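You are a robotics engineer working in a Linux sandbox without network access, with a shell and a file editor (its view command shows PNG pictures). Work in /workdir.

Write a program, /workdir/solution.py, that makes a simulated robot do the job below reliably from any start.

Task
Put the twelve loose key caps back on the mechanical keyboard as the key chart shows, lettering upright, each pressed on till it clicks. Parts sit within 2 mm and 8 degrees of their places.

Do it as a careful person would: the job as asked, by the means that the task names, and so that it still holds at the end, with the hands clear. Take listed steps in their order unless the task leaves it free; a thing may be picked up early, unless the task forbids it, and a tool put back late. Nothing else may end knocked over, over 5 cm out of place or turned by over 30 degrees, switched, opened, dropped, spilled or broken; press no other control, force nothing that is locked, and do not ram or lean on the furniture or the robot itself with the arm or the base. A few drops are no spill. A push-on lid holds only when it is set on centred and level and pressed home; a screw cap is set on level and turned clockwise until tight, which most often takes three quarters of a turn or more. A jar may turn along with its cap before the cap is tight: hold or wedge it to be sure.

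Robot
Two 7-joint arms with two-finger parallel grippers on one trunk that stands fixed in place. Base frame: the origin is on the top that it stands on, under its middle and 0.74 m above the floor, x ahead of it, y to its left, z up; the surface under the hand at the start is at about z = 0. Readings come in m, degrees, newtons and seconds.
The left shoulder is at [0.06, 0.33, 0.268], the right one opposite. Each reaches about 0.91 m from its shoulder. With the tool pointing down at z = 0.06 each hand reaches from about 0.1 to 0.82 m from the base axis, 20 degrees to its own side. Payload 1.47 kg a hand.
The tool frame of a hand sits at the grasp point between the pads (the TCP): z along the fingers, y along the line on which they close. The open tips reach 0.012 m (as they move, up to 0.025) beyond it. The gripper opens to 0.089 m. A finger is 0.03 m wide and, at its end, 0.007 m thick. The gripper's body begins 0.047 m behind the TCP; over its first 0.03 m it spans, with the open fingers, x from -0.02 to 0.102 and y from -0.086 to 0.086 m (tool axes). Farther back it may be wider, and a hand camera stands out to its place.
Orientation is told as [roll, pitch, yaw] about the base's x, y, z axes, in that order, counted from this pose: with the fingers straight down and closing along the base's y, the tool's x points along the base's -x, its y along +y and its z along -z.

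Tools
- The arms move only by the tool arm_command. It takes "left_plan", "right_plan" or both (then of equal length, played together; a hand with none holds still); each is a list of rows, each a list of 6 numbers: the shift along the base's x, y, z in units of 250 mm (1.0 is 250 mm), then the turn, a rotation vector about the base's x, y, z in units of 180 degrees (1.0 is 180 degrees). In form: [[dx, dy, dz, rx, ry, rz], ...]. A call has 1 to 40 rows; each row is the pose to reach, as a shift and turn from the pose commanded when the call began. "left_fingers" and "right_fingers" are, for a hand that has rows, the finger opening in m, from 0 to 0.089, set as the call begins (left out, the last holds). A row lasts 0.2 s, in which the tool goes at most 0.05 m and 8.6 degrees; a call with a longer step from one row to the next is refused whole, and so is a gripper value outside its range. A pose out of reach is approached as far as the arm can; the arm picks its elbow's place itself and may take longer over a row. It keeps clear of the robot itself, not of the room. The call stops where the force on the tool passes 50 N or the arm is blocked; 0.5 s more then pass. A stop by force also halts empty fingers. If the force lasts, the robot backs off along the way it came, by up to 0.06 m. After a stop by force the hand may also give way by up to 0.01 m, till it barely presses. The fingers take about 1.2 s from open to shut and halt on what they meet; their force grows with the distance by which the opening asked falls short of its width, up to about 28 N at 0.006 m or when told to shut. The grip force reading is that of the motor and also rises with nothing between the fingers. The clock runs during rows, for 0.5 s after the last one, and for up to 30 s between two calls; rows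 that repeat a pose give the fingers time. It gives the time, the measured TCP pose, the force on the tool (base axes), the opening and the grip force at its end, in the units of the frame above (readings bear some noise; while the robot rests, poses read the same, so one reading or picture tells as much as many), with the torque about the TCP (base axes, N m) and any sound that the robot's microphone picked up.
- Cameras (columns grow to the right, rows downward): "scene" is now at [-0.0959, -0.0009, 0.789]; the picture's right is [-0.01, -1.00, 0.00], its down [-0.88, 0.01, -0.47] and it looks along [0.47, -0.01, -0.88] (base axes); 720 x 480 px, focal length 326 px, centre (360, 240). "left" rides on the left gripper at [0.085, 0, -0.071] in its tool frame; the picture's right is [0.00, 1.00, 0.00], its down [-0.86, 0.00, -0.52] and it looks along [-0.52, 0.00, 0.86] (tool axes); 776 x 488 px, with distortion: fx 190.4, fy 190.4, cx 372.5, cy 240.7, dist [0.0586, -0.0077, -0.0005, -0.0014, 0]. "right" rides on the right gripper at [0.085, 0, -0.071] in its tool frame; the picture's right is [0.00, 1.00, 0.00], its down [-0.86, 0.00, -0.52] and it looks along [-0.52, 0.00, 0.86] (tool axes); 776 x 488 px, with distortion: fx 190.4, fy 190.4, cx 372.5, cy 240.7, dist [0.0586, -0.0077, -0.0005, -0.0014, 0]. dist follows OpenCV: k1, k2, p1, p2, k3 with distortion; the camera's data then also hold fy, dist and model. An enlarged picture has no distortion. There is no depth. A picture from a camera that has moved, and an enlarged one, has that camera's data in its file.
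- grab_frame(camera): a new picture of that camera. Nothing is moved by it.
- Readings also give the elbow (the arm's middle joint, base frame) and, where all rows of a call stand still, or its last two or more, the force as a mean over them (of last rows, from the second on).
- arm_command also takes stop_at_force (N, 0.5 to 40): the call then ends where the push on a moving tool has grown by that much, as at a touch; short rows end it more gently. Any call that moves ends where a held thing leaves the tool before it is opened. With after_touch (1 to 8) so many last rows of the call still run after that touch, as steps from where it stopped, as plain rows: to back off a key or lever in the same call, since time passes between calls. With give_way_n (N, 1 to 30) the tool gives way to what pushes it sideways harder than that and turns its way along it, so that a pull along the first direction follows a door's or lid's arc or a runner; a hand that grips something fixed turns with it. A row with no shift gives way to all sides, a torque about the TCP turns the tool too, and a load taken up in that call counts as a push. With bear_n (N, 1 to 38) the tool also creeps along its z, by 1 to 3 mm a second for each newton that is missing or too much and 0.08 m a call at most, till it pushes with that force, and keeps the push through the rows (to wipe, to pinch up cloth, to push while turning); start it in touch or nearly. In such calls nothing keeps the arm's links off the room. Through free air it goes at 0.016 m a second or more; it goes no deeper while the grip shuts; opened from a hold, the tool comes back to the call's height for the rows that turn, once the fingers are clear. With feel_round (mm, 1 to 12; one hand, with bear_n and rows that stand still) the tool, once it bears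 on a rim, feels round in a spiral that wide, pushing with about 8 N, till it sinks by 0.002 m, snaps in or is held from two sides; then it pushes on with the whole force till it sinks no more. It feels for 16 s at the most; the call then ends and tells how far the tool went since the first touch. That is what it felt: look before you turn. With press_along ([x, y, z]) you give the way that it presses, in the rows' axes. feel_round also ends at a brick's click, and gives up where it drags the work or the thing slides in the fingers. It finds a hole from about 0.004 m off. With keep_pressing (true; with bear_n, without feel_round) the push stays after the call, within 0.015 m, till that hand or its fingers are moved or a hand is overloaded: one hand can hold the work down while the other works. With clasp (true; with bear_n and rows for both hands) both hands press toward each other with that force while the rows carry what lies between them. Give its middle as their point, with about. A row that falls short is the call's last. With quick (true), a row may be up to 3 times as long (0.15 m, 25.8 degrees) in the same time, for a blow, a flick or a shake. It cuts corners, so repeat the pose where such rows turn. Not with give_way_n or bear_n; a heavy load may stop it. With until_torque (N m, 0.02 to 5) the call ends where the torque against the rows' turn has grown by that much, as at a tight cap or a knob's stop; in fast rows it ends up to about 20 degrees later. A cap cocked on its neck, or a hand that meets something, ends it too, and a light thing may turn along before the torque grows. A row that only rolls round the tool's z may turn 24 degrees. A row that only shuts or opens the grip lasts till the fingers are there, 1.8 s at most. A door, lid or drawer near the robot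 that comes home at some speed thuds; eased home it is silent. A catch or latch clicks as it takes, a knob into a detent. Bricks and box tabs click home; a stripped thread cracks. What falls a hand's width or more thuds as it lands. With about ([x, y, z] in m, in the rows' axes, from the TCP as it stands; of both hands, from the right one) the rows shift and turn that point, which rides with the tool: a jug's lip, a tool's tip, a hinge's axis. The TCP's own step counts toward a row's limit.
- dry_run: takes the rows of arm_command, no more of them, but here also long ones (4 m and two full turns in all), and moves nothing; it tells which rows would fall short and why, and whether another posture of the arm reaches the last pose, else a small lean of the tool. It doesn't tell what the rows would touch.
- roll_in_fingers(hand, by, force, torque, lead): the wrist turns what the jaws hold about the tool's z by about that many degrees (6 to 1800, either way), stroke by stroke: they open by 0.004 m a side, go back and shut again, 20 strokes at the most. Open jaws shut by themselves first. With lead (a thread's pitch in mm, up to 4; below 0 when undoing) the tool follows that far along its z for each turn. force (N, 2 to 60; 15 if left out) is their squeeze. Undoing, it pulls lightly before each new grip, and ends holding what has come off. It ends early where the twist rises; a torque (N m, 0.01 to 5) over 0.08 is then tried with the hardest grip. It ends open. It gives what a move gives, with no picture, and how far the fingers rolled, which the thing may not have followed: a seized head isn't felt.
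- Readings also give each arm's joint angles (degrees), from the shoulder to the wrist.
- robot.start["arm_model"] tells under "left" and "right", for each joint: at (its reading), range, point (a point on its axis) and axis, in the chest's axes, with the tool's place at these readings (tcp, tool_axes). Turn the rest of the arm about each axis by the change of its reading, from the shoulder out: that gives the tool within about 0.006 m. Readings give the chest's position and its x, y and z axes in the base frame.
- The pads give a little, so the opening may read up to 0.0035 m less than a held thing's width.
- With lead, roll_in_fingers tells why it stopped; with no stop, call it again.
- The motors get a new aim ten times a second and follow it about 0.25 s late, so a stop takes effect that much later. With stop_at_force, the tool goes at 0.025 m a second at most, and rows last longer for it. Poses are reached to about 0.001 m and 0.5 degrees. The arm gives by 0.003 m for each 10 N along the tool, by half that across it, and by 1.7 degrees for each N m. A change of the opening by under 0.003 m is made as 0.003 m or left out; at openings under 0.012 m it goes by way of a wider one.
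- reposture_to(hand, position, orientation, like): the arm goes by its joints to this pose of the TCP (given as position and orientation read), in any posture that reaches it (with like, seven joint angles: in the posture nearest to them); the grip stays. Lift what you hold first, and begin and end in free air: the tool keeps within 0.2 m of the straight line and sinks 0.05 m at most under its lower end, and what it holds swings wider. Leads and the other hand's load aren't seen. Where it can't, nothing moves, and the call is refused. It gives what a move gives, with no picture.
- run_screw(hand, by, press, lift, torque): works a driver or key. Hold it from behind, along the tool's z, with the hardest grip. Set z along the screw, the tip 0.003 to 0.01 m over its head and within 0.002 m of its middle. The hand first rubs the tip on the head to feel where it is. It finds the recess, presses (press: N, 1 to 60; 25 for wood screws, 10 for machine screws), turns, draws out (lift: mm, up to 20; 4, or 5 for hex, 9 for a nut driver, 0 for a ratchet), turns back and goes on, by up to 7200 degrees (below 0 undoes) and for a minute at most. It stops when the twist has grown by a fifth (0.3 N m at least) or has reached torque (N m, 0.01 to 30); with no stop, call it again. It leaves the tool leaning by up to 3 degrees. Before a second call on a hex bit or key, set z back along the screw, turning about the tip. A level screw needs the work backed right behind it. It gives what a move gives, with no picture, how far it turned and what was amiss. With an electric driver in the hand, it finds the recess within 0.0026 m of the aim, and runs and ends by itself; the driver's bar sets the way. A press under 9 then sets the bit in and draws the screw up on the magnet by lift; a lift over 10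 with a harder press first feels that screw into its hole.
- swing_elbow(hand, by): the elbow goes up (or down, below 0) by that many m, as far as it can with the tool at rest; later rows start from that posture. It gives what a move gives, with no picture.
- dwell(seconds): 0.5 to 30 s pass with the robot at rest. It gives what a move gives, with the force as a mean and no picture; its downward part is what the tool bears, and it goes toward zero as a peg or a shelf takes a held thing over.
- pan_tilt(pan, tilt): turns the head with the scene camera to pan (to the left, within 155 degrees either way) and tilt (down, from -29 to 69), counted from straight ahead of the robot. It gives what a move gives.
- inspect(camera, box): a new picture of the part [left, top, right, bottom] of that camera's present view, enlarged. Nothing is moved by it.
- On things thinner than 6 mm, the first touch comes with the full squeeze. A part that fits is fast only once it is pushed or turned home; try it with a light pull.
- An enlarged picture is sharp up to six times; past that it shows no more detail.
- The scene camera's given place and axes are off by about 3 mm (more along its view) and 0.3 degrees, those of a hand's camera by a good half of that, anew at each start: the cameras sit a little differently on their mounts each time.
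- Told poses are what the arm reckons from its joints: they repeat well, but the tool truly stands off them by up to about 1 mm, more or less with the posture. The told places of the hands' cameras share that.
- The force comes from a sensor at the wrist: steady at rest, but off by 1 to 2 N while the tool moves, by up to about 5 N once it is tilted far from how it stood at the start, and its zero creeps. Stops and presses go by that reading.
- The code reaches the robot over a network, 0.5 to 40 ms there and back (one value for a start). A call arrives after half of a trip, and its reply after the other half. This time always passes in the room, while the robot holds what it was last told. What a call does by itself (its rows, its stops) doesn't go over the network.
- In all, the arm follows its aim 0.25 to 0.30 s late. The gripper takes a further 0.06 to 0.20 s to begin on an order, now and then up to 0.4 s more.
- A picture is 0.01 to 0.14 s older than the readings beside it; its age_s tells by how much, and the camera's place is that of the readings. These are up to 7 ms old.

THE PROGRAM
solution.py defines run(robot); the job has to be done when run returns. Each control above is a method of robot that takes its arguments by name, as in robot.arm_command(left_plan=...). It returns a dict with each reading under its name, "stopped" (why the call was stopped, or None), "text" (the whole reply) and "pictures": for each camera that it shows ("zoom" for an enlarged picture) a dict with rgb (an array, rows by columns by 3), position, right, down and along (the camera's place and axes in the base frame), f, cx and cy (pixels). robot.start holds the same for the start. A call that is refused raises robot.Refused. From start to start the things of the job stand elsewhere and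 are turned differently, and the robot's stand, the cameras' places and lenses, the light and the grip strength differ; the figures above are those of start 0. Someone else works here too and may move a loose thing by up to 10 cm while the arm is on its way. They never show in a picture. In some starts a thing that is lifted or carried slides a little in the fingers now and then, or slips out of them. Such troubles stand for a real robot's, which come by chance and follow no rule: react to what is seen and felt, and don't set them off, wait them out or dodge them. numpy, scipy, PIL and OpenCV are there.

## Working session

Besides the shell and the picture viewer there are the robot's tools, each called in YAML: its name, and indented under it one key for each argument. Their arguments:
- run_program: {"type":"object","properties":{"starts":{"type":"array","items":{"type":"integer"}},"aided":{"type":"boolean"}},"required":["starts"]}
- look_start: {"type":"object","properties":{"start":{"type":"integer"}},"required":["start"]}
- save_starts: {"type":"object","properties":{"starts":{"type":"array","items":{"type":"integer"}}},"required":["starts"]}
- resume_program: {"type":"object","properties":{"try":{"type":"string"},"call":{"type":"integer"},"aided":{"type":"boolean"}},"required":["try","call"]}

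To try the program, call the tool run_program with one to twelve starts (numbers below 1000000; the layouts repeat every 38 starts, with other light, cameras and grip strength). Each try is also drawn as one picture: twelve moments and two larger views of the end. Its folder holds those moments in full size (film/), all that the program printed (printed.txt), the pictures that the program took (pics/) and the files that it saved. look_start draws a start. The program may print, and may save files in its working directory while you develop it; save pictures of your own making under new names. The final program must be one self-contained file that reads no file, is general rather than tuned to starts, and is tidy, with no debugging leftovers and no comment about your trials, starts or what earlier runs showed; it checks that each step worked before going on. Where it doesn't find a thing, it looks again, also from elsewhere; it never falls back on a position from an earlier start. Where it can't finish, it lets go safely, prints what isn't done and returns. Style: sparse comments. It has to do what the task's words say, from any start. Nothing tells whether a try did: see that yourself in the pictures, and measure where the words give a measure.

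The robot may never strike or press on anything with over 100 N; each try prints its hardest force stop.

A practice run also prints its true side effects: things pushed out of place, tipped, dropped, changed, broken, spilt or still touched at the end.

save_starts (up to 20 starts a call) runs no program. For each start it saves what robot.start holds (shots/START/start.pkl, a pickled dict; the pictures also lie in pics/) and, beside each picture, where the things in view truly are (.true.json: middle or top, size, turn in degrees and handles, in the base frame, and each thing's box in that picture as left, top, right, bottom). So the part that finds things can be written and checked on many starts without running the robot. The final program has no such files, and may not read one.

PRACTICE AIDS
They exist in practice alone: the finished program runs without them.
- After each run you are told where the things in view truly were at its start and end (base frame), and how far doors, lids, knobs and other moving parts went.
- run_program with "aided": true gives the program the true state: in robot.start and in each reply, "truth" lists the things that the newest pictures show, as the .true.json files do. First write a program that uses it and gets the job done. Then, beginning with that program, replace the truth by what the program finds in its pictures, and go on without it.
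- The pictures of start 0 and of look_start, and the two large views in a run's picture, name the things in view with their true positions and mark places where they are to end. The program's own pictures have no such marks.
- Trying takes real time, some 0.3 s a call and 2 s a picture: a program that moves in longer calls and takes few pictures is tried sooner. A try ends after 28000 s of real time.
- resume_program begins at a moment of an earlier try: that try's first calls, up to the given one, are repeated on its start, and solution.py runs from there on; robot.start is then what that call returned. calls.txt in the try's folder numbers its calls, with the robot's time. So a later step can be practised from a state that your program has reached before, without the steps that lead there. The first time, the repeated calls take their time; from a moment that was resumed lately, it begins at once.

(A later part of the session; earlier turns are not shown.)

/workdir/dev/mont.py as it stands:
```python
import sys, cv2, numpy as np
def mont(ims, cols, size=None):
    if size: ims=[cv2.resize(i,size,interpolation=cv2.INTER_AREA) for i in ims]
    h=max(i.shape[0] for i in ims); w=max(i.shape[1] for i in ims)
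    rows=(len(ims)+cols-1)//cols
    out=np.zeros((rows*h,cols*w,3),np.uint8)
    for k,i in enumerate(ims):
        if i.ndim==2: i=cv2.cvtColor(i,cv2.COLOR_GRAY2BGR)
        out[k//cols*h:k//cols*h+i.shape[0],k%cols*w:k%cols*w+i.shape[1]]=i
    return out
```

```bash
cd /workdir && cat src/p9_job.py | sed -n 1,330p
```

```text
# ---------------------------------------------------------------- the job

CAMERAS = ("scene",) + HANDS
NUDGES = np.array([(0, 0, 0), (1.4, 0, 0), (-1.4, 0, 0), (0, 1.4, 0), (0, -1.4, 0), (2.6, 0, 0), (-2.6, 0, 0)]) / 1000
ON_STEM = 0.0036  # a cap that stays higher than this over its seat has missed the stem
EMPTY = 0.005  # shut fingers that stand closer than this hold nothing
LIKELY = 0.43  # an outline that matches better than this is taken for a cap
MOST_STEPS, MOST_TROUBLES, MOST_ROUNDS, MOST_TRIES, MOST_FISHING = 300, 40, 3, 15, 6


class Job:
    def __init__(self, robot):
        self.rig, self.room = Rig(robot), Room()
        self.caps, self.seated, self.held = [], set(), None
        self.tints, self.calibration = {}, dict.fromkeys(HANDS, 0.0)
        self.parked, self.visit, self.barred = set(), None, []
        self.stale, self.surveyed = True, None
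        self.reference, self.stray, self.fished = None, None, 0
        self.dismissed, self.lookouts, self.rounds, self.loss = [], [], 0, None

    # -- moving about

    def parking(self, hand):
        return PARK * self.rig.arms[hand].sign

    def space(self, hand, width, but=None, planned=True):
        """What this arm has to keep clear of: for a plan, the other arm counts as parked."""
        rig, other = self.rig, OTHER[hand]
        body = rig.body(other, self.parking(other) if planned else rig.joints(other))
        caps = [cap.pose.world(TOP / 2) for cap in self.caps if cap is not but and cap.score > LIKELY]
        return Space(rig.arms[hand], self.room, width, body, caps, laden=not planned and self.holds(hand),
                     barred=[visit for visit in self.barred if visit.hand == hand])

    def holds(self, hand):
        return self.held is not None and self.held.hand == hand

    def check(self, stopped):
        if self.held and stopped:
            self.rig.grip(self.held.hand, 0)
        if self.held and self.rig.width(self.held.hand) < EMPTY:
            self.loss, self.held = self.rig.pose(self.held.hand).p, None
            note("  DROP at", self.loss, stopped, self.rig.state.get("heard"))
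            raise Slip("a cap slipped out of the fingers")
        if stopped:
            raise Trouble(stopped)

    def travel(self, hand, q, goal=None):
        rig, arm = self.rig, self.rig.arms[hand]
        route = self.space(hand, rig.width(hand), planned=False).route(rig.joints(hand), q)
        if route is None:
            raise Trouble(f"no clear way for the {hand} arm")
        self.parked.discard(hand)
        legs = [leg for a, b in zip([rig.joints(hand)] + route, route) for leg in arm.legs(a, b)]
        for leg in legs:
            self.check(rig.reposture(hand, leg, goal if leg is legs[-1] else None))
        note("  travel", hand, len(route), len(legs), "off", np.abs(rig.joints(hand) - q).max().round(1), "t", rig.state["t"])

    def park(self, hand):
        if hand not in self.parked:
            self.travel(hand, self.parking(hand))
            self.parked.add(hand)

    def approach(self, visit):
        self.park(OTHER[visit.hand])
        self.visit = visit
        self.travel(visit.hand, visit.q, visit.above)
        if not self.rig.reaches(visit.hand, visit.goal):
            raise Trouble(f"the {visit.hand} hand cannot go on from there")

    def nearest(self, options):
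        return min(options, key=lambda visit: visit.cost + effort(self.rig.joints(visit.hand), visit.q))

    def open_to(self, hand, opening):
        if abs(self.rig.width(hand) - opening) > 0.002:
            self.rig.grip(hand, opening)

    def back_off(self):
        """Lifts the working hand clear; only a cap that is known to be held goes with it."""
        rig = self.rig
        for hand in set(HANDS) - self.parked:
            if not self.holds(hand) and rig.width(hand) > EMPTY:
                rig.grip(hand, max(RELEASE, rig.width(hand) + 0.004 * (rig.width(hand) < OPEN - 0.002)))
            tool = rig.pose(hand)
            clear = self.room.to_things(tool.world(UP * TIP)) > 0.025 and tool.world(UP * TIP)[2] > 0.025
            if not clear:
                rig.move(hand, standing_off(tool), step=0.008, stop_at_force=6)
            if not self.holds(hand):
                self.open_to(hand, OPEN)

    # -- looking round

    def sight(self, name):
        view = self.rig.look(name)
        if name not in self.tints:
            self.tints[name] = desk_tint(view)
        return Sight(view, self.tints[name], self.rig.balls())

    def calibrate(self, hand):
        rig = self.rig
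        tool, width = rig.pose(hand), rig.width(hand)
        if self.calibration[hand] < 0.95 and width < 0.04:
            error, share = camera_error(rig.look_at(hand, tool.world(finger_outline(width)[0])), tool, width)
            if share > max(self.calibration[hand], 0.6):
                rig.mounts[hand].p += error @ tool.R
                self.calibration[hand] = share
                note("  mount", hand, rig.mounts[hand].p * 1000, share)

    def begin(self):
        rig = self.rig
        rig.turn_head(0, 62)
        for hand in HANDS:
            self.check(rig.shift(hand, UP * max(0.36 - rig.pose(hand).p[2], 0), rest=4, fingers=OPEN))
        measure_desk(self.room, [self.sight("scene")])

    def survey(self):
        """Maps the desk with all cameras, the arms parked."""
        room = self.room
        for hand in HANDS:
            self.park(hand)
            self.open_to(hand, OPEN)
            self.calibrate(hand)
        sights = {name: self.sight(name) for name in CAMERAS}
        everywhere = list(sights.values())
        measure_desk(room, everywhere)
        keyboard = find_keyboard([sight.view for sight in everywhere], self.seated)
        if keyboard is None:
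            self.rig.turn_head(*np.random.default_rng().uniform([-30, 45], [30, 69]))
            raise Trouble("the keyboard is not in view")
        if self.surveyed is None or not keyboard.near(self.surveyed, 0.003, 1):
            room.keyboard = self.surveyed = keyboard
        find_chart(room, everywhere)
        map_clutter(room, everywhere)
        self.read_spots(sights)
        note("survey", keyboard.p, keyboard.yaw, room.chart is not None, sorted((c.number or 0, round(float(c.score), 2)) for c in self.caps))
        self.watch_keyboard()
        self.stale = False

    def read_spots(self, sights):
        """Brings the list of caps up to date with these sights, reading each in an enlarged picture."""
        def bare(point):
            return any(sight.bare(grid(span(0.006, 0.003), span(0.006, 0.003)) + point) for sight in sights.values())

        self.caps = [cap for cap in self.caps if not bare(cap.pose.world(TOP / 2))]
        spots = {name: sight.spots(self.room) for name, sight in sights.items()}
        for point in np.concatenate(list(spots.values())):
            known = self.dismissed + [cap.pose.p for cap in self.caps]
            if not any(norm(point[:2] - other[:2]) < 0.016 for other in known) and not bare(point):
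                self.caps.append(Cap(Pose.flat(*point[:2], 0)))
        for name, sight in sights.items():
            views = []
            for cap in self.caps:
                middle = cap.pose.world(TOP)
                shown = (norm(spots[name] - middle) < 0.016).any() and sight.view.grain(middle) < 0.0052
                if cap.score > 0.93 or not shown:
                    continue
                around = grid(span(0.016, 0.016), span(0.016, 0.016)) + middle
                view = next((view for view in views if view.shows(around).all()), None)
                if view is None:
                    views.append(view := self.rig.look_at(name, around))
                reading = read_cap(view, Pose.flat(*middle[:2], 0), 0.008)
                if reading:
                    self.identify(cap, reading, min(reading.score + min(reading.lead, 0.04), 1))
                if cap.tilt is None and (outline := match_outline(view, cap, 0.008)).score > cap.score:
                    cap.pose, cap.score = outline.pose, min(outline.score, 0.7)

    def identify(self, cap, reading, score):
        """Takes a reading for this cap, unless there is a better one of it or of that number."""
        rivals = [other for other in self.caps if other is cap or other.number == reading.number]
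        if reading.number in self.seated or any(other.score > score for other in rivals):
            return
        for other in rivals:
            other.doubt()
        cap.pose, cap.number, cap.tilt, cap.score = reading.pose, reading.number, UPRIGHT, score

    def unaccounted(self):
        return len(NUMBERS) - len(self.seated) - sum(cap.tilt is not None for cap in self.caps)

    @staticmethod
    def likely(cap):
        """Whether this is a spot that looks like a cap and has yet to be examined."""
        return cap.tilt is None and cap.score > LIKELY and cap.tries < 4

    def watch_keyboard(self):
        """Looks for a cap on the keyboard, by what has changed since all caps were accounted for."""
        keyboard, rig = self.room.keyboard, self.rig
        corners = keyboard.world(grid(span(0.19, 0.19), span(0.08, 0.08), KEY_TOP))
        views = {name: rig.look_at(name, corners) for name in CAMERAS if rig.camera(name).shows(corners).all()}
        self.stray = None
        if self.reference is None or self.unaccounted() <= 0:
            self.reference = views, set(self.seated)
        elif self.fished < MOST_FISHING:
            before, seated = self.reference
            self.stray = find_stray([Change(before[name], views[name], keyboard, self.seated - seated)
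                                     for name in views if name in before], self.seated)
            note("  stray", self.stray, list(views))

    def search(self):
        """Looks over the desk from the next lookout; when none is left, everything is looked at afresh."""
        room = self.room
        while self.lookouts:
            point = self.lookouts.pop(0)
            poses = [Pose(point, Grip(side).tool().R) for side in SIDES]
            if options := [visit for hand in HANDS for visit in visits(hand, self.space(hand, OPEN), poses)]:
                visit = self.nearest(options)
                note("lookout", point, visit.hand)
                self.approach(visit)
                self.read_spots({visit.hand: self.sight(visit.hand)})
                note("  sees", sorted((c.number or 0, round(float(c.score), 2)) for c in self.caps))
                return
        points = room.cells()[::32, ::32].reshape(-1, 3) + np.append(np.random.default_rng().uniform(0, 0.16, 2), 0.22)
        points = points[room.on_desk(points, 0.05)]
        middle = room.keyboard.world([0, CASE[1] / 2, 0]) if self.loss is None else self.loss
        self.lookouts = list(points[np.argsort(norm(points - middle))])
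        self.caps, self.dismissed, self.barred, self.stale = [], [], [], True
        self.rounds, self.fished = self.rounds + 1, 0

    # -- choosing what to do

    def neighbours(self, number):
        """The sides on which a cap stands right next to this one's slot."""
        return [side for side in (-1, 1) if number + side in self.block_mates(number)]

    def block_mates(self, number):
        return {other for other in self.seated | {PRINT_KEY} if group(other) == group(number)}

    def leaves_gap(self, number):
        return bool(self.block_mates(number)) and not self.neighbours(number)

    def useful_grips(self, number, tilt):
        """Grips for seating a cap, in which the wide pads keep off a seated neighbour, or for rolling it over."""
        if number:
            offset = 0.005 * sum(self.neighbours(number))
            return [Grip(0, offset=offset), Grip(180, offset=-offset)]
        return flip_grips(tilt) if tilt else []

    def picks(self, hand, cap, grips, thorough=False):
        """(grip, visit) for each way to take this cap with one of these grips."""
        found = []
        for opening in {grip.opening for grip in grips}:
            alike = [grip for grip in grips if grip.opening == opening]
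            poses = [cap.pose * grip.tool() for grip in alike]
            eyes = np.array([standing_off(pose).world(self.rig.mounts[hand].p) for pose in poses])
            in_view = unblocked(eyes, cap.pose.world(TOP / 2), self.room)
            for visit in visits(hand, self.space(hand, opening, but=cap), poses, thorough=thorough):
                visit.cost += 400 * (not in_view[visit.index])
                found.append((alike[visit.index], visit))
        return found

    def seats(self, hand, number, tools):
        """Visits to a cap's slot for these poses of the tool in the cap's axes."""
        poses = [(slot_pose(self.room.keyboard, number) * tool).shifted(UP * 0.012) for tool in tools]
        return visits(hand, self.space(hand, RELEASE), poses, rise=STAND_OFF - 0.012)

    def direct_plans(self, hand, cap):
        """(cost, cap, grip, visit) for taking this cap straight to its slot, or for rolling it over."""
        grips, start = self.useful_grips(cap.number, cap.tilt), self.rig.joints(hand)
        picks = self.picks(hand, cap, grips)
        seats = self.seats(hand, cap.number, [grip.tool() for grip in grips]) if picks and cap.number else None
        return [(pick.cost + onward_cost(pick, pick.index, seats) + 0.5 * effort(start, pick.q)
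                 + 120 * (hand in self.parked), cap, grip, pick) for grip, pick in picks]

    def other_plans(self, cap):
        """Plans for taking this cap to where it can be gripped better."""
        plans = []
        for level, (grips, enough) in enumerate(zip(OTHER_GRIPS, (200, 450, np.inf))):
            plans += [(visit.cost + grip.cost + 0.3 * effort(self.rig.joints(hand), visit.q), cap, grip, visit)
                      for hand in HANDS for grip, visit in self.picks(hand, cap, grips, level > 0)]
            if any(plan[0] < enough for plan in plans):
                break
        if not plans:
            cap.tries += MOST_TRIES // 3
        return plans

    def rank(self, cap):
        """Fallen caps come first, doubtful spots last; a cap that makes trouble waits for the others."""
        if cap.number:
            first = 2.5 * self.leaves_gap(cap.number)
        elif cap.tilt is not None:
            first = -2
        else:
            first = -1 if self.likely(cap) and self.unaccounted() > 0 else 6 - cap.score
        return first + cap.tries // 4

    def choose(self):
        """The next cap, its grip and the visit that picks it up."""
        ranks = {cap: self.rank(cap) for cap in self.caps if cap.tries < MOST_TRIES}
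        for rank in sorted(set(ranks.values())):
            caps = [cap for cap in ranks if ranks[cap] == rank]
            plans = [plan for cap in caps for hand in HANDS for plan in self.direct_plans(hand, cap) if plan[0] < 700]
            for cap in caps:
                plans = plans or self.other_plans(cap)
            if plans:
                return min(plans, key=lambda plan: plan[0])[1:]
        return None

    # -- picking up and putting down

    def examine(self, hand, cap):
        """Finds out from just above what lies there, and how; false if nothing does."""
        def legible(reading):
            return reading and (reading.score > 0.88 and reading.lead > 0.02
                                or reading.score > 0.8 and reading.number == cap.number)

        view = self.rig.look_at(hand, cap.pose.world(TOP))
        reading = read_cap(view, cap.pose, 0.009)
        if not legible(reading):
            outline = match_outline(view, cap, 0.022)
            note("  outline", outline.tilt, round(float(outline.score), 2), ((outline.pose.p - cap.pose.p) * 1000).round(1), round(outline.pose.yaw))
            if outline.score < LIKELY:
                return False
            reading = read_cap(view, outline.pose, 0.004)
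            if not legible(reading):
                cap.pose, cap.number, cap.tilt, cap.score, reading = outline.pose, None, outline.tilt, 1, None
        if reading:
            note("  examine", f"{reading.number} {reading.score:.3f} {reading.lead:.3f} "
                 f"{((reading.pose.p - cap.pose.p) * 1000).round(1)} {wrap(reading.pose.yaw - cap.pose.yaw):.1f}")
            self.identify(cap, reading, 1)
        self.caps = [other for other in self.caps if other is cap or norm(other.pose.p - cap.pose.p) > 0.014]
        return True

    def pick(self, cap, grip, visit):
        """Takes the cap if it lies as planned; otherwise it stays, to be planned for anew."""
        rig, hand, expected = self.rig, visit.hand, (cap.number, cap.tilt)
        cap.tries += 1
        self.open_to(hand, grip.opening)
        self.approach(visit)
        self.calibrate(hand)
        if not self.examine(hand, cap):
```

```bash
cd /workdir && cat src/p9_job.py | sed -n 330,620p
```

```text
        if not self.examine(hand, cap):
            self.caps.remove(cap)
            self.dismissed.append(cap.pose.p)
            self.read_spots({hand: self.sight(hand)})
            if cap.tilt is not None and self.unaccounted() > 0:
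                raise Trouble("a cap is not where it was")
            return
        at = cap.pose * grip.tool()
        if ((cap.number, cap.tilt) != expected or not at.near(visit.goal, 0.008, 10)
                or self.space(hand, grip.opening, but=cap).gripper([at])[0] < -0.002):
            return
        number = cap.number
        cap.doubt()
        self.grasp(hand, at, -at.R[:, 2])
        if grip.flips:
            pose = FLIPS[grip.lean].tool().inverse()
        else:
            pose = rig.pose(hand).inverse() * (cap.pose * Pose.flat(0, 0, grip.skew))
        hold = Hold(hand, number, pose, cap.tries)
        if number and (seen := self.look_in_hand(hold)):
            hold.pose, hold.square = seen, abs(seen.R[1, 1]) > 0.99 and seen.R[2, 2] < -0.99
        self.caps.remove(cap)
        self.lift(hold, standing_off(at))

    def grasp(self, hand, at, outward):
        rig, near = self.rig, at.shifted(0.02 * outward)
        self.check(rig.move(hand, near, step=0.012))
        self.check(rig.settle(hand, near, 0.0005))
        touched = rig.shift(hand, at.p - near.p, step=0.004, stop_at_force=6)
        if touched and norm(rig.pose(hand).p - at.p) > 0.0025:
            raise Trouble(touched)
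        if not touched:
            self.check(rig.settle(hand, at, 0.0005))
        rig.grip(hand, 0)
        note("  gripped", rig.width(hand), rig.state[hand + "_grasp_force"], ((rig.pose(hand).p - at.p) * 1000).round(1), bool(touched))
        if not EMPTY < rig.width(hand) < 0.027:
            raise Trouble("no cap is between the fingers")

    def lift(self, hold, goal):
        """Lifts what the fingers hold, unless it is fast."""
        stopped = self.rig.move(hold.hand, goal, step=0.005, stop_at_force=8)
        if not stopped or "left the tool" in stopped:
            self.held = hold
        self.check(stopped)

    def fish(self):
        """Takes a stray cap off the keyboard, or presses it home if it stands on its own stem."""
        room, foot = self.room, self.stray
        grips = fishing_grips(foot, self.seated)
        variety = np.random.default_rng().uniform(0, 100 * self.fished, len(grips))
        self.stray, self.fished = None, self.fished + 1
        poses = [(room.keyboard * tool).shifted(UP * 0.02) for _, _, tool in grips]
        options = [visit for hand in HANDS
                   for visit in visits(hand, self.space(hand, 0.038), poses, rise=0.025, thorough=len(poses) < 30)]
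        for visit in options:
            visit.cost += grips[visit.index][0] + variety[visit.index]
        if not options:
            raise Trouble("a cap on the keyboard is out of reach")
        visit = self.nearest(options)
        hand, (_, opening, tool) = visit.hand, grips[visit.index]
        note("fish", foot, hand, opening, tool.world(UP * TIP), rotvec(tool.R @ TOOL_DOWN).round(), round(grips[visit.index][0]), round(visit.cost))
        self.open_to(hand, opening)
        self.approach(visit)
        number = int(nearest_slots(foot[None])[0][0])
        self.look_at_row(hand, number)
        if self.fished % 2 and number not in self.seated and self.on_slot(hand, number):
            return self.press_home(hand, number)
        self.grasp(hand, room.keyboard * tool, UP)
        side = Pose(tool.p, tool.R @ TOOL_DOWN).yaw
        self.lift(Hold(hand, None, tool.inverse() * Pose(foot, turn("z", side))), visit.above)

    def look_in_hand(self, hold):
        """How the cap sits in the fingers, by its legend; None if that doesn't show."""
        tool = self.rig.pose(hold.hand)
        guess = tool * hold.pose
        reading = read_cap(self.rig.look_at(hold.hand, guess.world(TOP)), guess, 0.007)
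        note("  in hand", *([reading.number, round(reading.score, 3), "p", (tool.local(reading.pose.p) * 1000).round(1),
             "r", rotvec(tool.R.T @ reading.pose.R @ hold.pose.R.T).round(1)[2]] if reading else []), "w", self.rig.width(hold.hand))
        if reading is None or reading.score < 0.8 or reading.number != hold.number:
            return None
        return tool.inverse() * reading.pose

    def put_down(self):
        rig, hold, hand = self.rig, self.held, self.held.hand
        visit, place = self.resting_place(hold)
        self.approach(visit)
        self.check(rig.move(hand, visit.goal.shifted(UP * 0.02), step=0.012))
        self.let_go(visit.goal.shifted(-UP * 0.008))
        note("  put down", place.p, place.yaw, ((rig.pose(hand).p - visit.goal.p) * 1000).round(1))
        self.caps.append(Cap(place, hold.number, 0.7, UPRIGHT if hold.number else None, hold.tries))
        self.check(rig.move(hand, visit.above, step=0.01))

    def let_go(self, lowest):
        """Lowers the held cap till it has twice been felt to rest, and opens the fingers."""
        for _ in range(2):
            self.rig.move(self.held.hand, lowest, step=0.0015, stop_at_force=3)
        self.rig.grip(self.held.hand, OPEN)
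        self.held = None

    def resting_place(self, hold):
        """A free place on the desk from which the held cap can go straight to its slot, or be rolled over."""
        rig, room, hand = self.rig, self.room, hold.hand
        points = room.cells()[::6, ::6].reshape(-1, 3)
        free = room.on_desk(points, 0.08) & (room.to_things(points) > 0.05) & (norm(points) > 0.15)
        for other, distance in ([(cap.pose.p, 0.05) for cap in self.caps]
                                + [(arm.shoulder * [1, 1, 0], 0.2) for arm in rig.arms.values()]):
            free &= norm(points - other) > distance
        points = points[free]
        goal = slot_pose(room.keyboard, hold.number).p if hold.number else room.keyboard.p
        points = points[np.argsort(norm(points - rig.pose(hand).p) + 0.7 * norm(points - goal))]
        tools = [grip.tool() for grip in self.useful_grips(hold.number, ON_SIDE)]
        seats = {taker: hold.number and self.seats(taker, hold.number, tools) for taker in HANDS}
        for batch in np.array_split(points[:160], 20):
            places = [Pose.flat(*point[:2], yaw) for point in batch[::2] for yaw in range(0, 360, 30)]
            puts = visits(hand, self.space(hand, OPEN), [place * hold.pose.inverse() for place in places],
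                          rise=STAND_OFF, thorough=hold.pose.R[2, 2] > -0.9)
            takes, onward = [place * tool for place in places for tool in tools], np.full(len(places), np.inf)
            for taker in HANDS:
                for pick in visits(taker, self.space(taker, OPEN), takes):
                    index, grip = divmod(pick.index, len(tools))
                    cost = pick.cost + onward_cost(pick, grip, seats[taker]) + 100 * (taker != hand)
                    onward[index] = min(onward[index], cost)
            costs = [put.cost + effort(rig.joints(hand), put.q) + onward[put.index] for put in puts]
            if costs and np.isfinite(min(costs)):
                put = puts[np.argmin(costs)]
                return put, places[put.index]
        raise Trouble("no free place to put a cap down")

    # -- seating

    def carry(self):
        """Takes the held cap to its slot, or to where it can be gripped better."""
        hold = self.held
        if hold.square and (seats := self.seats(hold.hand, hold.number, [hold.pose.inverse()])):
            self.approach(self.nearest(seats))
            hold.square = False
            self.seat()
        else:
            self.put_down()

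    def look_at_row(self, hand, number):
        """Refines the keyboard's pose by the stems round this slot; true if its own stem is among them."""
        rig, room = self.rig, self.room
        for _ in range(3):
            stem = slot_pose(room.keyboard, number).p
            below = np.r_[rig.camera(hand).eye.p[:2], SLIDER_Z]
            view = rig.look_at(hand, [stem + 0.2 * (stem - below), below + 0.3 * (below - stem)])
            fit = fit_row(view, room.keyboard, set(NUMBERS) - self.seated)
            if fit is None:
                break
            note("  row", sorted(map(int, fit[1])), ((slot_pose(fit[0], number).p - stem) * 1000).round(1), round(fit[0].p[2] * 1000, 1), round(fit[0].yaw, 2))
            room.keyboard, numbers = fit
            if norm(slot_pose(room.keyboard, number).p - stem) < 0.0015:
                return number in numbers
        return False

    def seat(self):
        """Sets the held cap on its stem; it stays in the hand if it has slid or finds no stem."""
        rig, hold, hand = self.rig, self.held, self.held.hand
        offset = hold.pose.inverse().p[0]
        rubbed = sum(side * offset > -0.004 for side in self.neighbours(hold.number))
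        for nudge in NUDGES:
            if not self.look_at_row(hand, hold.number):
                raise Trouble(f"the stem for F{hold.number} does not show")
            slot = slot_pose(self.room.keyboard, hold.number)
            home = slot.shifted(slot.R @ nudge) * hold.pose.inverse()
            self.check(rig.move(hand, home.shifted(UP * 0.02), step=0.012))
            self.check(rig.settle(hand, home.shifted(UP * 0.02), 0.0005))
            seen = self.look_in_hand(hold)
            steady = seen is not None and seen.near(hold.pose, 0.0008, 3)
            note("  seat", hold.number, "nb", self.neighbours(hold.number), "rubbed", rubbed, "nudge", nudge[:2] * 1000, steady)
            clicked, height = self.push(hand, home, 7 + 9 * rubbed, 30) if steady else (False, np.inf)
            if clicked or -0.004 < height < ON_STEM:
                rig.grip(hand, RELEASE)
                self.held = None
                self.check(rig.move(hand, home.shifted(UP * STAND_OFF), step=0.01))
                return self.confirm(hand, hold.number) if clicked else self.press_home(hand, hold.number)
            self.check(rig.move(hand, home.shifted(UP * STAND_OFF), step=0.006, stop_at_force=5))
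            if not steady:
                break

    def push(self, hand, home, probe, most):
        """Presses down in small steps till it clicks; gives whether it did, and the height left over home."""
        rig = self.rig
        start = home.shifted(UP * 0.009)
        self.check(rig.shift(hand, start.p - rig.pose(hand).p, step=0.004, stop_at_force=5))
        self.check(rig.settle(hand, start, 0.0003))
        zero, clicked = rig.force(hand), False
        for _ in range(24):
            force, off = rig.force(hand) - zero, rig.pose(hand).p - home.p
            note("    ", clicked, (off * 1000).round(1), force.round(1), rig.width(hand))
            if clicked or force[2] > (probe if off[2] > ON_STEM else most) or off[2] < -0.004:
                break
            aside = 0.0001 * force if force[2] > 2 else -0.6 * off
            stopped = rig.shift(hand, np.r_[aside[:2], -0.0015], step=0.001, rest=1)
            clicked = "snap" in str(rig.state.get("heard"))
            if stopped:
                break
        rig.move(hand, rig.pose(hand), step=0.003)
        return clicked, off[2]

    def on_slot(self, hand, number):
        """Whether this cap stands upright on its stem, home or not."""
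        slot = slot_pose(self.room.keyboard, number).shifted(UP * 0.001)
        reading = read_cap(self.rig.look_at(hand, slot.world(TOP)), slot, 0.005)
        note("  on slot", reading and f"{reading.number} {reading.score:.3f} {(slot.local(reading.pose.p) * 1000).round(1)} {wrap(reading.pose.yaw - slot.yaw):.1f}")
        return reading is not None and reading.number == number and reading.pose.near(slot, 0.0035, 8)

    def confirm(self, hand, number):
        if not self.on_slot(hand, number):
            raise Trouble(f"F{number} is not on its stem")
        self.seated.add(number)
        self.caps = [cap for cap in self.caps if cap.number != number]

    def press_home(self, hand, number):
        """Presses a cap that stands on its stem with an edge of the shut fingertips."""
        rig = self.rig
        turns = [turn("z", side) @ TOOL_DOWN @ turn("y", lean) for side in (0, 180) for lean in (10, -10)]
        tools = [Pose(TOP - R @ [-0.0145 * np.sign(R[2, 0]), 0, TIP - 0.0007], R) for R in turns]
        options = self.seats(hand, number, tools)
        if not options or not self.on_slot(hand, number):
            raise Trouble(f"F{number} cannot be pressed home")
        visit = self.nearest(options)
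        rig.grip(hand, 0)
        self.approach(visit)
        clicked, height = self.push(hand, slot_pose(self.room.keyboard, number) * tools[visit.index], 12, 41)
        self.check(rig.move(hand, visit.above, step=0.01))
        rig.grip(hand, OPEN)
        if not clicked and height > 0.001:
            raise Trouble(f"F{number} does not click")
        self.confirm(hand, number)

    # -- the whole job

    def step(self):
        if self.unaccounted() <= 0:
            self.stray = None
        if self.room.desk is None:
            self.begin()
        elif self.held:
            self.carry()
        elif self.stale:
            self.survey()
        elif self.stray is not None and self.unaccounted() > sum(map(self.likely, self.caps)):
            self.fish()
        elif plan := self.choose():
            note(f"F{plan[0].number}", plan[0].tilt, plan[0].pose.p, round(plan[0].pose.yaw), *vars(plan[1]).values(), plan[2].hand, plan[2].q.round(), round(plan[2].cost))
            self.pick(*plan)
        else:
            self.search()

    def attempt(self, action, *arguments):
        """Runs an action; after trouble the hand backs off and the desk is due to be surveyed."""
        self.visit = None
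        try:
            action(*arguments)
            return True
        except (Trouble, self.rig.robot.Refused) as trouble:
            print(trouble)
            if isinstance(trouble, Slip):
                self.dismissed, self.lookouts, self.rounds, self.fished = [], [], 0, 0
            elif self.visit:
                self.barred.append(self.visit)
        self.stale = True
        self.back_off()
        return False

    def finish(self):
        if self.held and not self.attempt(self.put_down) and self.held:
            hand = self.held.hand
            self.let_go(self.rig.pose(hand).shifted(-UP * self.rig.pose(hand).p[2]))
            self.back_off()
        for hand in HANDS:
            self.attempt(self.park, hand)
        missing = ", ".join(f"F{number}" for number in NUMBERS if number not in self.seated)
        print(f"Not done: {missing} not on the keyboard." if missing else "All twelve caps are on.")

    def run(self):
        troubles = 0
        for _ in range(MOST_STEPS):
            if len(self.seated) == len(NUMBERS) or troubles > MOST_TROUBLES or self.rounds > MOST_ROUNDS:
                break
            troubles += not self.attempt(self.step)
        self.finish()


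def run(robot):
    Job(robot).run()
```

```bash
cd /workdir && sed -n 476,510p runs/042_start72/calls.txt | cut -c1-330; echo; grep -n "" runs/042_start72/moves.txt | tail -80 | cut -c1-260 | head -5; ls runs/042_start72/pics | tail -40; cat dev/at.py
```

```text
476 515.1 s arm_command
477 516.0 s arm_command
478 516.9 s arm_command
479 518.5 s arm_command
480 519.4 s arm_command
481 520.4 s arm_command
482 521.3 s arm_command
483 522.8 s arm_command
484 524.9 s arm_command
485 527.0 s arm_command
486 528.4 s arm_command
487 528.4 s inspect
488 530.4 s reposture_to
489 532.4 s reposture_to
490 534.4 s reposture_to
491 534.4 s grab_frame
492 534.4 s grab_frame
493 534.5 s grab_frame
494 536.9 s inspect
495 537.1 s inspect
496 537.2 s inspect
497 537.4 s inspect
498 537.5 s inspect
499 537.7 s inspect
500 537.8 s inspect
501 537.8 s inspect
502 540.2 s arm_command
503 543.3 s reposture_to
504 545.5 s reposture_to
505 547.1 s reposture_to
506 548.8 s reposture_to
507 549.9 s arm_command
508 551.2 s arm_command
509 551.3 s inspect
510 554.4 s reposture_to

353:470 507.9 arm r [0. 0. 0.] at [ 0.285  -0.09    0.0963] [ 0.  -0.1 89.8] F [ 0.4  0.  -0.3] w 0.0336 [ 16 -16  32 156  14  39 127]  
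354:471 509.5 rep r  at [ 0.331  -0.2735  0.127 ] [20.9 10.1 42.8] F [ 0.8  0.  -0.1] w 0.0336 [ -3 -12   7 146  12  67 136]  
355:472 512.2 rep r  at [ 0.0456 -0.4594  0.0454] [  0.3  61.8 -92.1] F [ 1.1 -0.8 -0.4] w 0.0336 [-35  31 -55 145  17  83 158]  
356:475 514.1 arm r [ 1.5 16.7 -9.4] at [ 0.0472 -0.443   0.0362] [  0.3  61.8 -92.1] F [ 1.  -1.4 -0.3] w 0.0336 [-34  31 -54 148  19  80 158]  
357:476 515.1 arm r [-0.6  0.8  0.2] at [ 0.0462 -0.4417  0.0362] [  0.3  62.4 -91.6] F [ 1.2 -1.2 -0.7] w 0.0336 [-34  31 -54 148  18  80 158]  
547_zoom.json
547_zoom.png
548_zoom.json
548_zoom.png
549_zoom.json
549_zoom.png
550_zoom.json
550_zoom.png
558_zoom.json
558_zoom.png
564_scene.json
564_scene.png
565_left.json
565_left.png
566_right.json
566_right.png
567_zoom.json
567_zoom.png
568_zoom.json
568_zoom.png
569_zoom.json
569_zoom.png
570_zoom.json
570_zoom.png
575_zoom.json
575_zoom.png
584_zoom.json
584_zoom.png
598_zoom.json
598_zoom.png
608_zoom.json
608_zoom.png
612_zoom.json
612_zoom.png
613_zoom.json
613_zoom.png
618_zoom.json
618_zoom.png
634_zoom.json
634_zoom.png
# pictures taken near a robot time: at.py run t0 t1
import sys,glob,re,cv2,os
sys.path.insert(0,'/workdir/dev')
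from mont import mont
def pics(run):
    d=glob.glob(f'/workdir/runs/{run}')[0]
    calls=[l.split() for l in open(d+'/calls.txt') if l[0].isdigit()]
    calls=[c for c in calls if c[3] in ('inspect','grab_frame')]
    files=[f for f in sorted(glob.glob(d+'/pics/*.png'),key=lambda f:int(os.path.basename(f).split('_')[0])) if not os.path.basename(f).startswith('000')]
    return calls,files
if __name__=='__main__':
    ims=[]
    for a in sys.argv[1:]:
        run,t0,t1=a.split(':')
        calls,files=pics(run)
        k=len(files)-len(calls)
        for c,f in zip(calls,files[k:]):
            if float(t0)<=float(c[1])<=float(t1):
                print(c[:2],os.path.basename(f)); im=cv2.imread(f); cv2.putText(im,os.path.basename(f)[:-4],(5,20),0,.7,(0,255,255),2); ims.append(im)
    cv2.imwrite('/tmp/a.png',mont(ims,2 if len(ims)<=4 else 3,None if len(ims)<=4 else (582,366)))
```

View /workdir/runs/042_start72/film/09_500s.png

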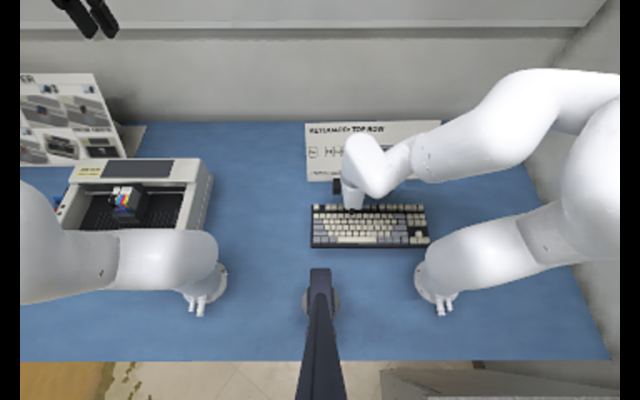

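```bash
cd /workdir && awk '$1>=470 && $1<=526' runs/042_start72/moves.txt | cut -c1-330; python3 dev/at.py 042_start72:510:535
```

```text
470 507.9 arm r [0. 0. 0.] at [ 0.285  -0.09    0.0963] [ 0.  -0.1 89.8] F [ 0.4  0.  -0.3] w 0.0336 [ 16 -16  32 156  14  39 127]  
471 509.5 rep r  at [ 0.331  -0.2735  0.127 ] [20.9 10.1 42.8] F [ 0.8  0.  -0.1] w 0.0336 [ -3 -12   7 146  12  67 136]  
472 512.2 rep r  at [ 0.0456 -0.4594  0.0454] [  0.3  61.8 -92.1] F [ 1.1 -0.8 -0.4] w 0.0336 [-35  31 -55 145  17  83 158]  
475 514.1 arm r [ 1.5 16.7 -9.4] at [ 0.0472 -0.443   0.0362] [  0.3  61.8 -92.1] F [ 1.  -1.4 -0.3] w 0.0336 [-34  31 -54 148  19  80 158]  
476 515.1 arm r [-0.6  0.8  0.2] at [ 0.0462 -0.4417  0.0362] [  0.3  62.4 -91.6] F [ 1.2 -1.2 -0.7] w 0.0336 [-34  31 -54 148  18  80 158]  
477 516.0 arm r [ 0.4 -0.5  0.2] at [ 0.0463 -0.4415  0.0362] [ -0.8  61.9 -92.6] F [ 1.4 -1.1 -0.4] w 0.0336 [-34  31 -54 148  18  80 158]  
478 516.9 arm r [ 0.3 -0.7  0.2] at [ 0.0472 -0.4427  0.0371] [  0.3  61.9 -92.1] F [ 1.2 -1.  -0.3] w 0.0336 [-34  31 -54 148  19  80 158]  
479 518.5 arm r [ 0.7 17.6 -9.4] at [ 0.0474 -0.4249  0.0279] [  0.2  61.9 -92.2] F [ 1.  -0.6 -0.3] w 0.0336 [-34  31 -53 151  20  77 157]  
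480 519.4 arm r [-0.1  0.4 -0.9] at [ 0.0475 -0.4252  0.0267] [  0.3  61.9 -92.1] F [ 0.9 -1.1  0. ] w 0.0336 [-34  31 -53 151  20  77 157]  
481 520.4 arm r [-0.2  0.7  0.3] at [ 0.0474 -0.424   0.0268] [  0.3  61.9 -91.6] F [ 1.  -1.  -0.2] w 0.0336 [-33  31 -53 151  20  77 157]  
482 521.3 arm r [-0.1 -0.5  0.2] at [ 0.0475 -0.4241  0.0266] [ -0.8  62.3 -92.6] F [ 0.7 -1.1 -0.5] w 0.0336 [-33  32 -53 151  20  77 157]  
483 522.8 arm r [0. 0. 0.] at [ 0.0467 -0.4282  0.027 ] [ -1.   61.9 -93.1] F [ 1.1 -0.9 -0.4] w 0.0 [-34  32 -53 150  20  77 158]  stopped in row 1 (right hand): the force on the tool passed its limit at 105 N (the readings are from after the stop); the commanded pose is now the measured one
484 524.9 arm r [ -1.2 -35.3  18.8] at [ 0.0458 -0.4639  0.0464] [ -0.9  61.9 -93.1] F [ 1.  -1.1 -0.3] w 0.0 [-34  32 -55 144  18  83 158]  
485 527.0 arm r [0. 0. 0.] at [ 0.0458 -0.4639  0.0463] [ -0.9  61.9 -93.1] F [ 1.2 -1.1 -0.4] w 0.03 [-34  32 -55 144  18  83 158]  
486 528.4 arm l [0. 0. 0.] at [0.3213 0.3299 0.5742] [   0.    -0.1 -179.8] F [-0.1 -0.5 -0.2] w 0.0295 [  0 -20   0  75   0 125   0]  
488 530.4 rep r  at [ 0.1408 -0.4456  0.0632] [53.7 43.5 -9.9] F [ 1.2 -1.2 -0.8] w 0.03 [-22  24 -42 142  17  88 129]  
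489 532.4 rep r  at [ 0.355  -0.4711  0.2734] [ 31.1 -21.2  76.8] F [ 1.4 -0.1 -0.7] w 0.03 [-11   2 -21 108   8 106  65]  
490 534.4 rep r  at [ 0.3205 -0.33    0.5748] [   0.     0.2 -179.6] F [-0.3  0.1  0.3] w 0.03 [  0 -20   0  75   0 125   0]  
502 540.2 arm r [0. 0. 0.] at [ 0.3211 -0.3304  0.574 ] [  -0.1    0.  -179.8] F [ 0.2  0.1 -0.5] w 0.034 [  0 -20   0  75   0 125   0]  
503 543.3 rep r  at [ 0.1257 -0.6081  0.5759] [ 2.2 -9.7 46.8] F [ 0.2 -0.4 -0.1] w 0.034 [-11 -16 -49  62  -5 133  71]  
504 545.5 rep r  at [-0.1762 -0.5348  0.567 ] [ 11.4   7.8 -87.6] F [-0.3 -0.5 -0.2] w 0.034 [-23 -11 -98  50  -9 141 141]  
505 547.1 rep r  at [-0.2472 -0.5907  0.3425] [   1.    18.4 -113.2] F [ 0.4 -0.1 -0.3] w 0.034 [-50   4 -88  96  -3 101 154]  
506 548.8 rep r  at [-0.2329 -0.4397  0.0914] [  -8.5   28.8 -144.7] F [ 1.7 -0.8  4.5] w 0.034 [-77  18 -76 136   4  67 164]  stopped (right hand): the force on the tool passed its limit at 143 N (the readings are from after the stop); the commanded pose is now the measured one
507 549.9 arm r [0. 0. 0.] at [-0.2329 -0.4397  0.0914] [  -8.5   28.7 -144.6] F [ 1.7 -0.8  5.1] w 0.034 [-77  18 -76 136   4  67 164]  
508 551.2 arm r [0. 0. 0.] at [-0.2323 -0.4405  0.0914] [  -8.4   28.4 -144.6] F [ 2.6 -2.6  5.6] w 0.0307 [-76  18 -76 136   4  66 164]  
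510 554.4 rep r  at [-0.3052 -0.5596  0.4147] [  7.9  22.2 -93.2] F [ 0.7 -0.5 -0.1] w 0.03 [-91  25 -71  70   6 118 113]  
511 555.3 rep r  at [-0.2926 -0.5663  0.4462] [  9.   21.1 -88.2] F [ 0.7 -0.1 -0.1] w 0.03 [-94  25 -70  62   7 123 109]  
512 556.6 rep r  at [-0.1416 -0.6205  0.5846] [  3.2  -6.9 -30.7] F [-0.2 -0.4 -0.4] w 0.03 [-88  10 -56  43  19 136  79]  
513 558.6 rep r  at [ 0.1244 -0.4496  0.7068] [-12.3  15.6 105.3] F [-0.4 -0.5 -0.2] w 0.03 [-53  -9 -24  20  20 152  15]  
514 560.5 rep r  at [ 0.3214 -0.3297  0.5733] [  0.2   0.  179.8] F [ 0.  -0.3 -0.2] w 0.03 [  0 -20   0  75   0 125   0]  
522 565.3 arm r [0. 0. 0.] at [ 0.3213 -0.3302  0.5736] [  0.1   0.  180. ] F [ 0.4 -0.3 -0.2] w 0.034 [  0 -20   0  75   0 125   0]  
523 567.9 rep r  at [ 0.1246 -0.5678  0.379 ] [  4.  -18.6 110.4] F [ 1.  -0.4 -0.3] w 0.034 [-30 -32 -27 116 -13 113  15]  
524 569.7 rep r  at [ 0.0247 -0.4335  0.0649] [  0.2 -34.1  82.8] F [ 1.2 -0.8  0. ] w 0.034 [-50 -40 -61 168 -33  77  24]  
['474', '512.2'] 522_zoom.png
['487', '528.4'] 536_zoom.png
['491', '534.4'] 540_scene.png
['492', '534.4'] 541_left.png
['493', '534.5'] 542_right.png
```

View /tmp/a.png

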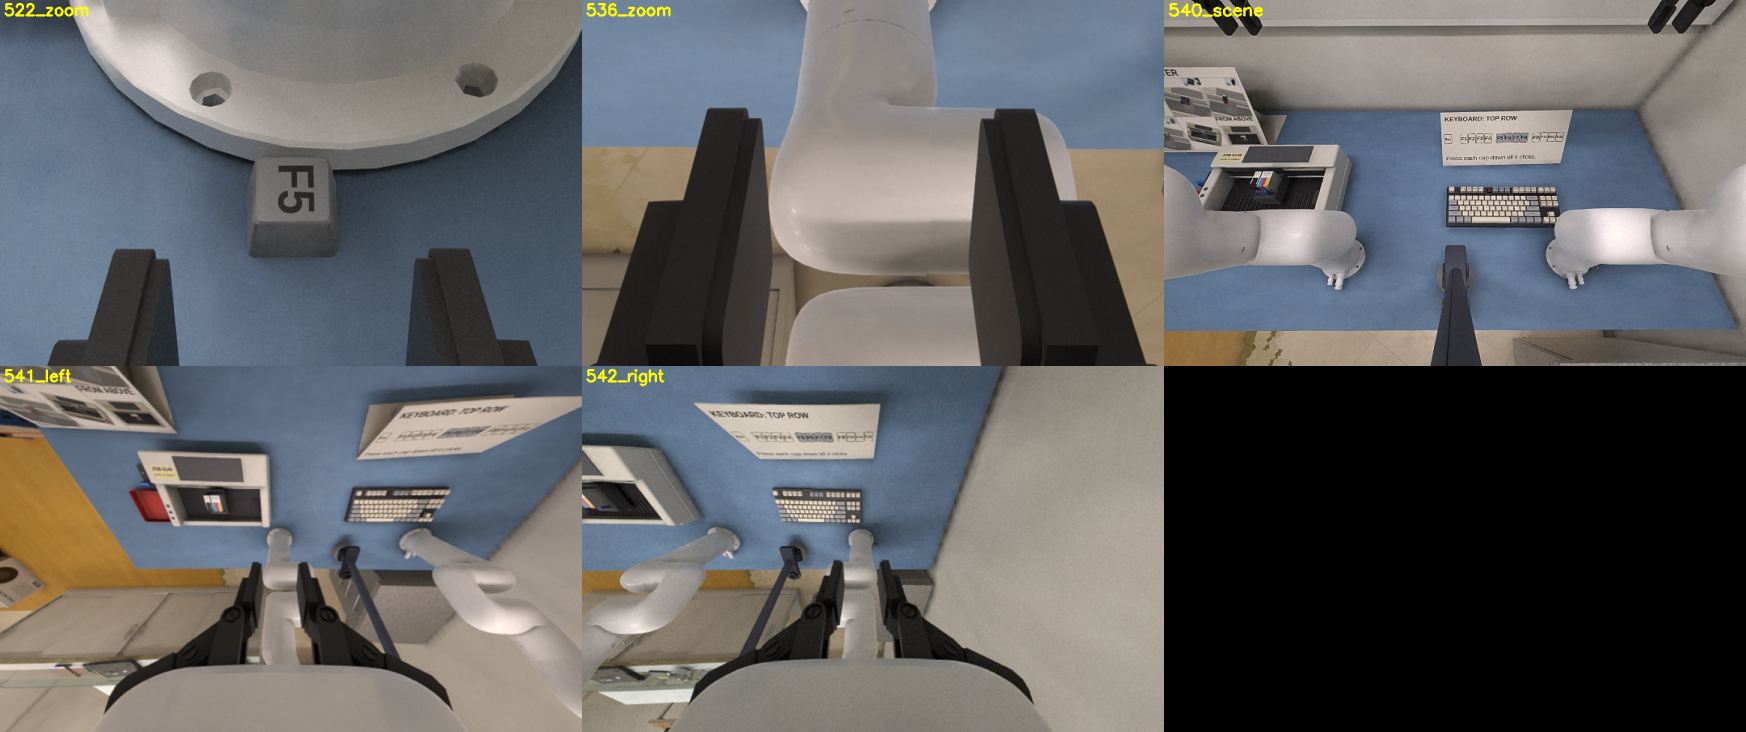

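```bash
cd /workdir && python3 -c "
import cv2,numpy as np
a=cv2.imread('runs/042_start72/pics/541_left.png'); b=cv2.imread('runs/042_start72/pics/540_scene.png')
a=cv2.resize(a,None,fx=2,fy=2,interpolation=cv2.INTER_CUBIC)
cv2.imwrite('/tmp/b.png',a)
"; ls runs/042_start72/pics | sed -n '/^54[0-9]/,$p' | head -40 | tr '\n' ' '
```

```text
540_scene.json 540_scene.png 541_left.json 541_left.png 542_right.json 542_right.png 543_zoom.json 543_zoom.png 544_zoom.json 544_zoom.png 545_zoom.json 545_zoom.png 546_zoom.json 546_zoom.png 547_zoom.json 547_zoom.png 548_zoom.json 548_zoom.png 549_zoom.json 549_zoom.png 550_zoom.json 550_zoom.png 558_zoom.json 558_zoom.png 564_scene.json 564_scene.png 565_left.json 565_left.png 566_right.json 566_right.png 567_zoom.json 567_zoom.png 568_zoom.json 568_zoom.png 569_zoom.json 569_zoom.png 570_zoom.json 570_zoom.png 575_zoom.json 575_zoom.png 
```

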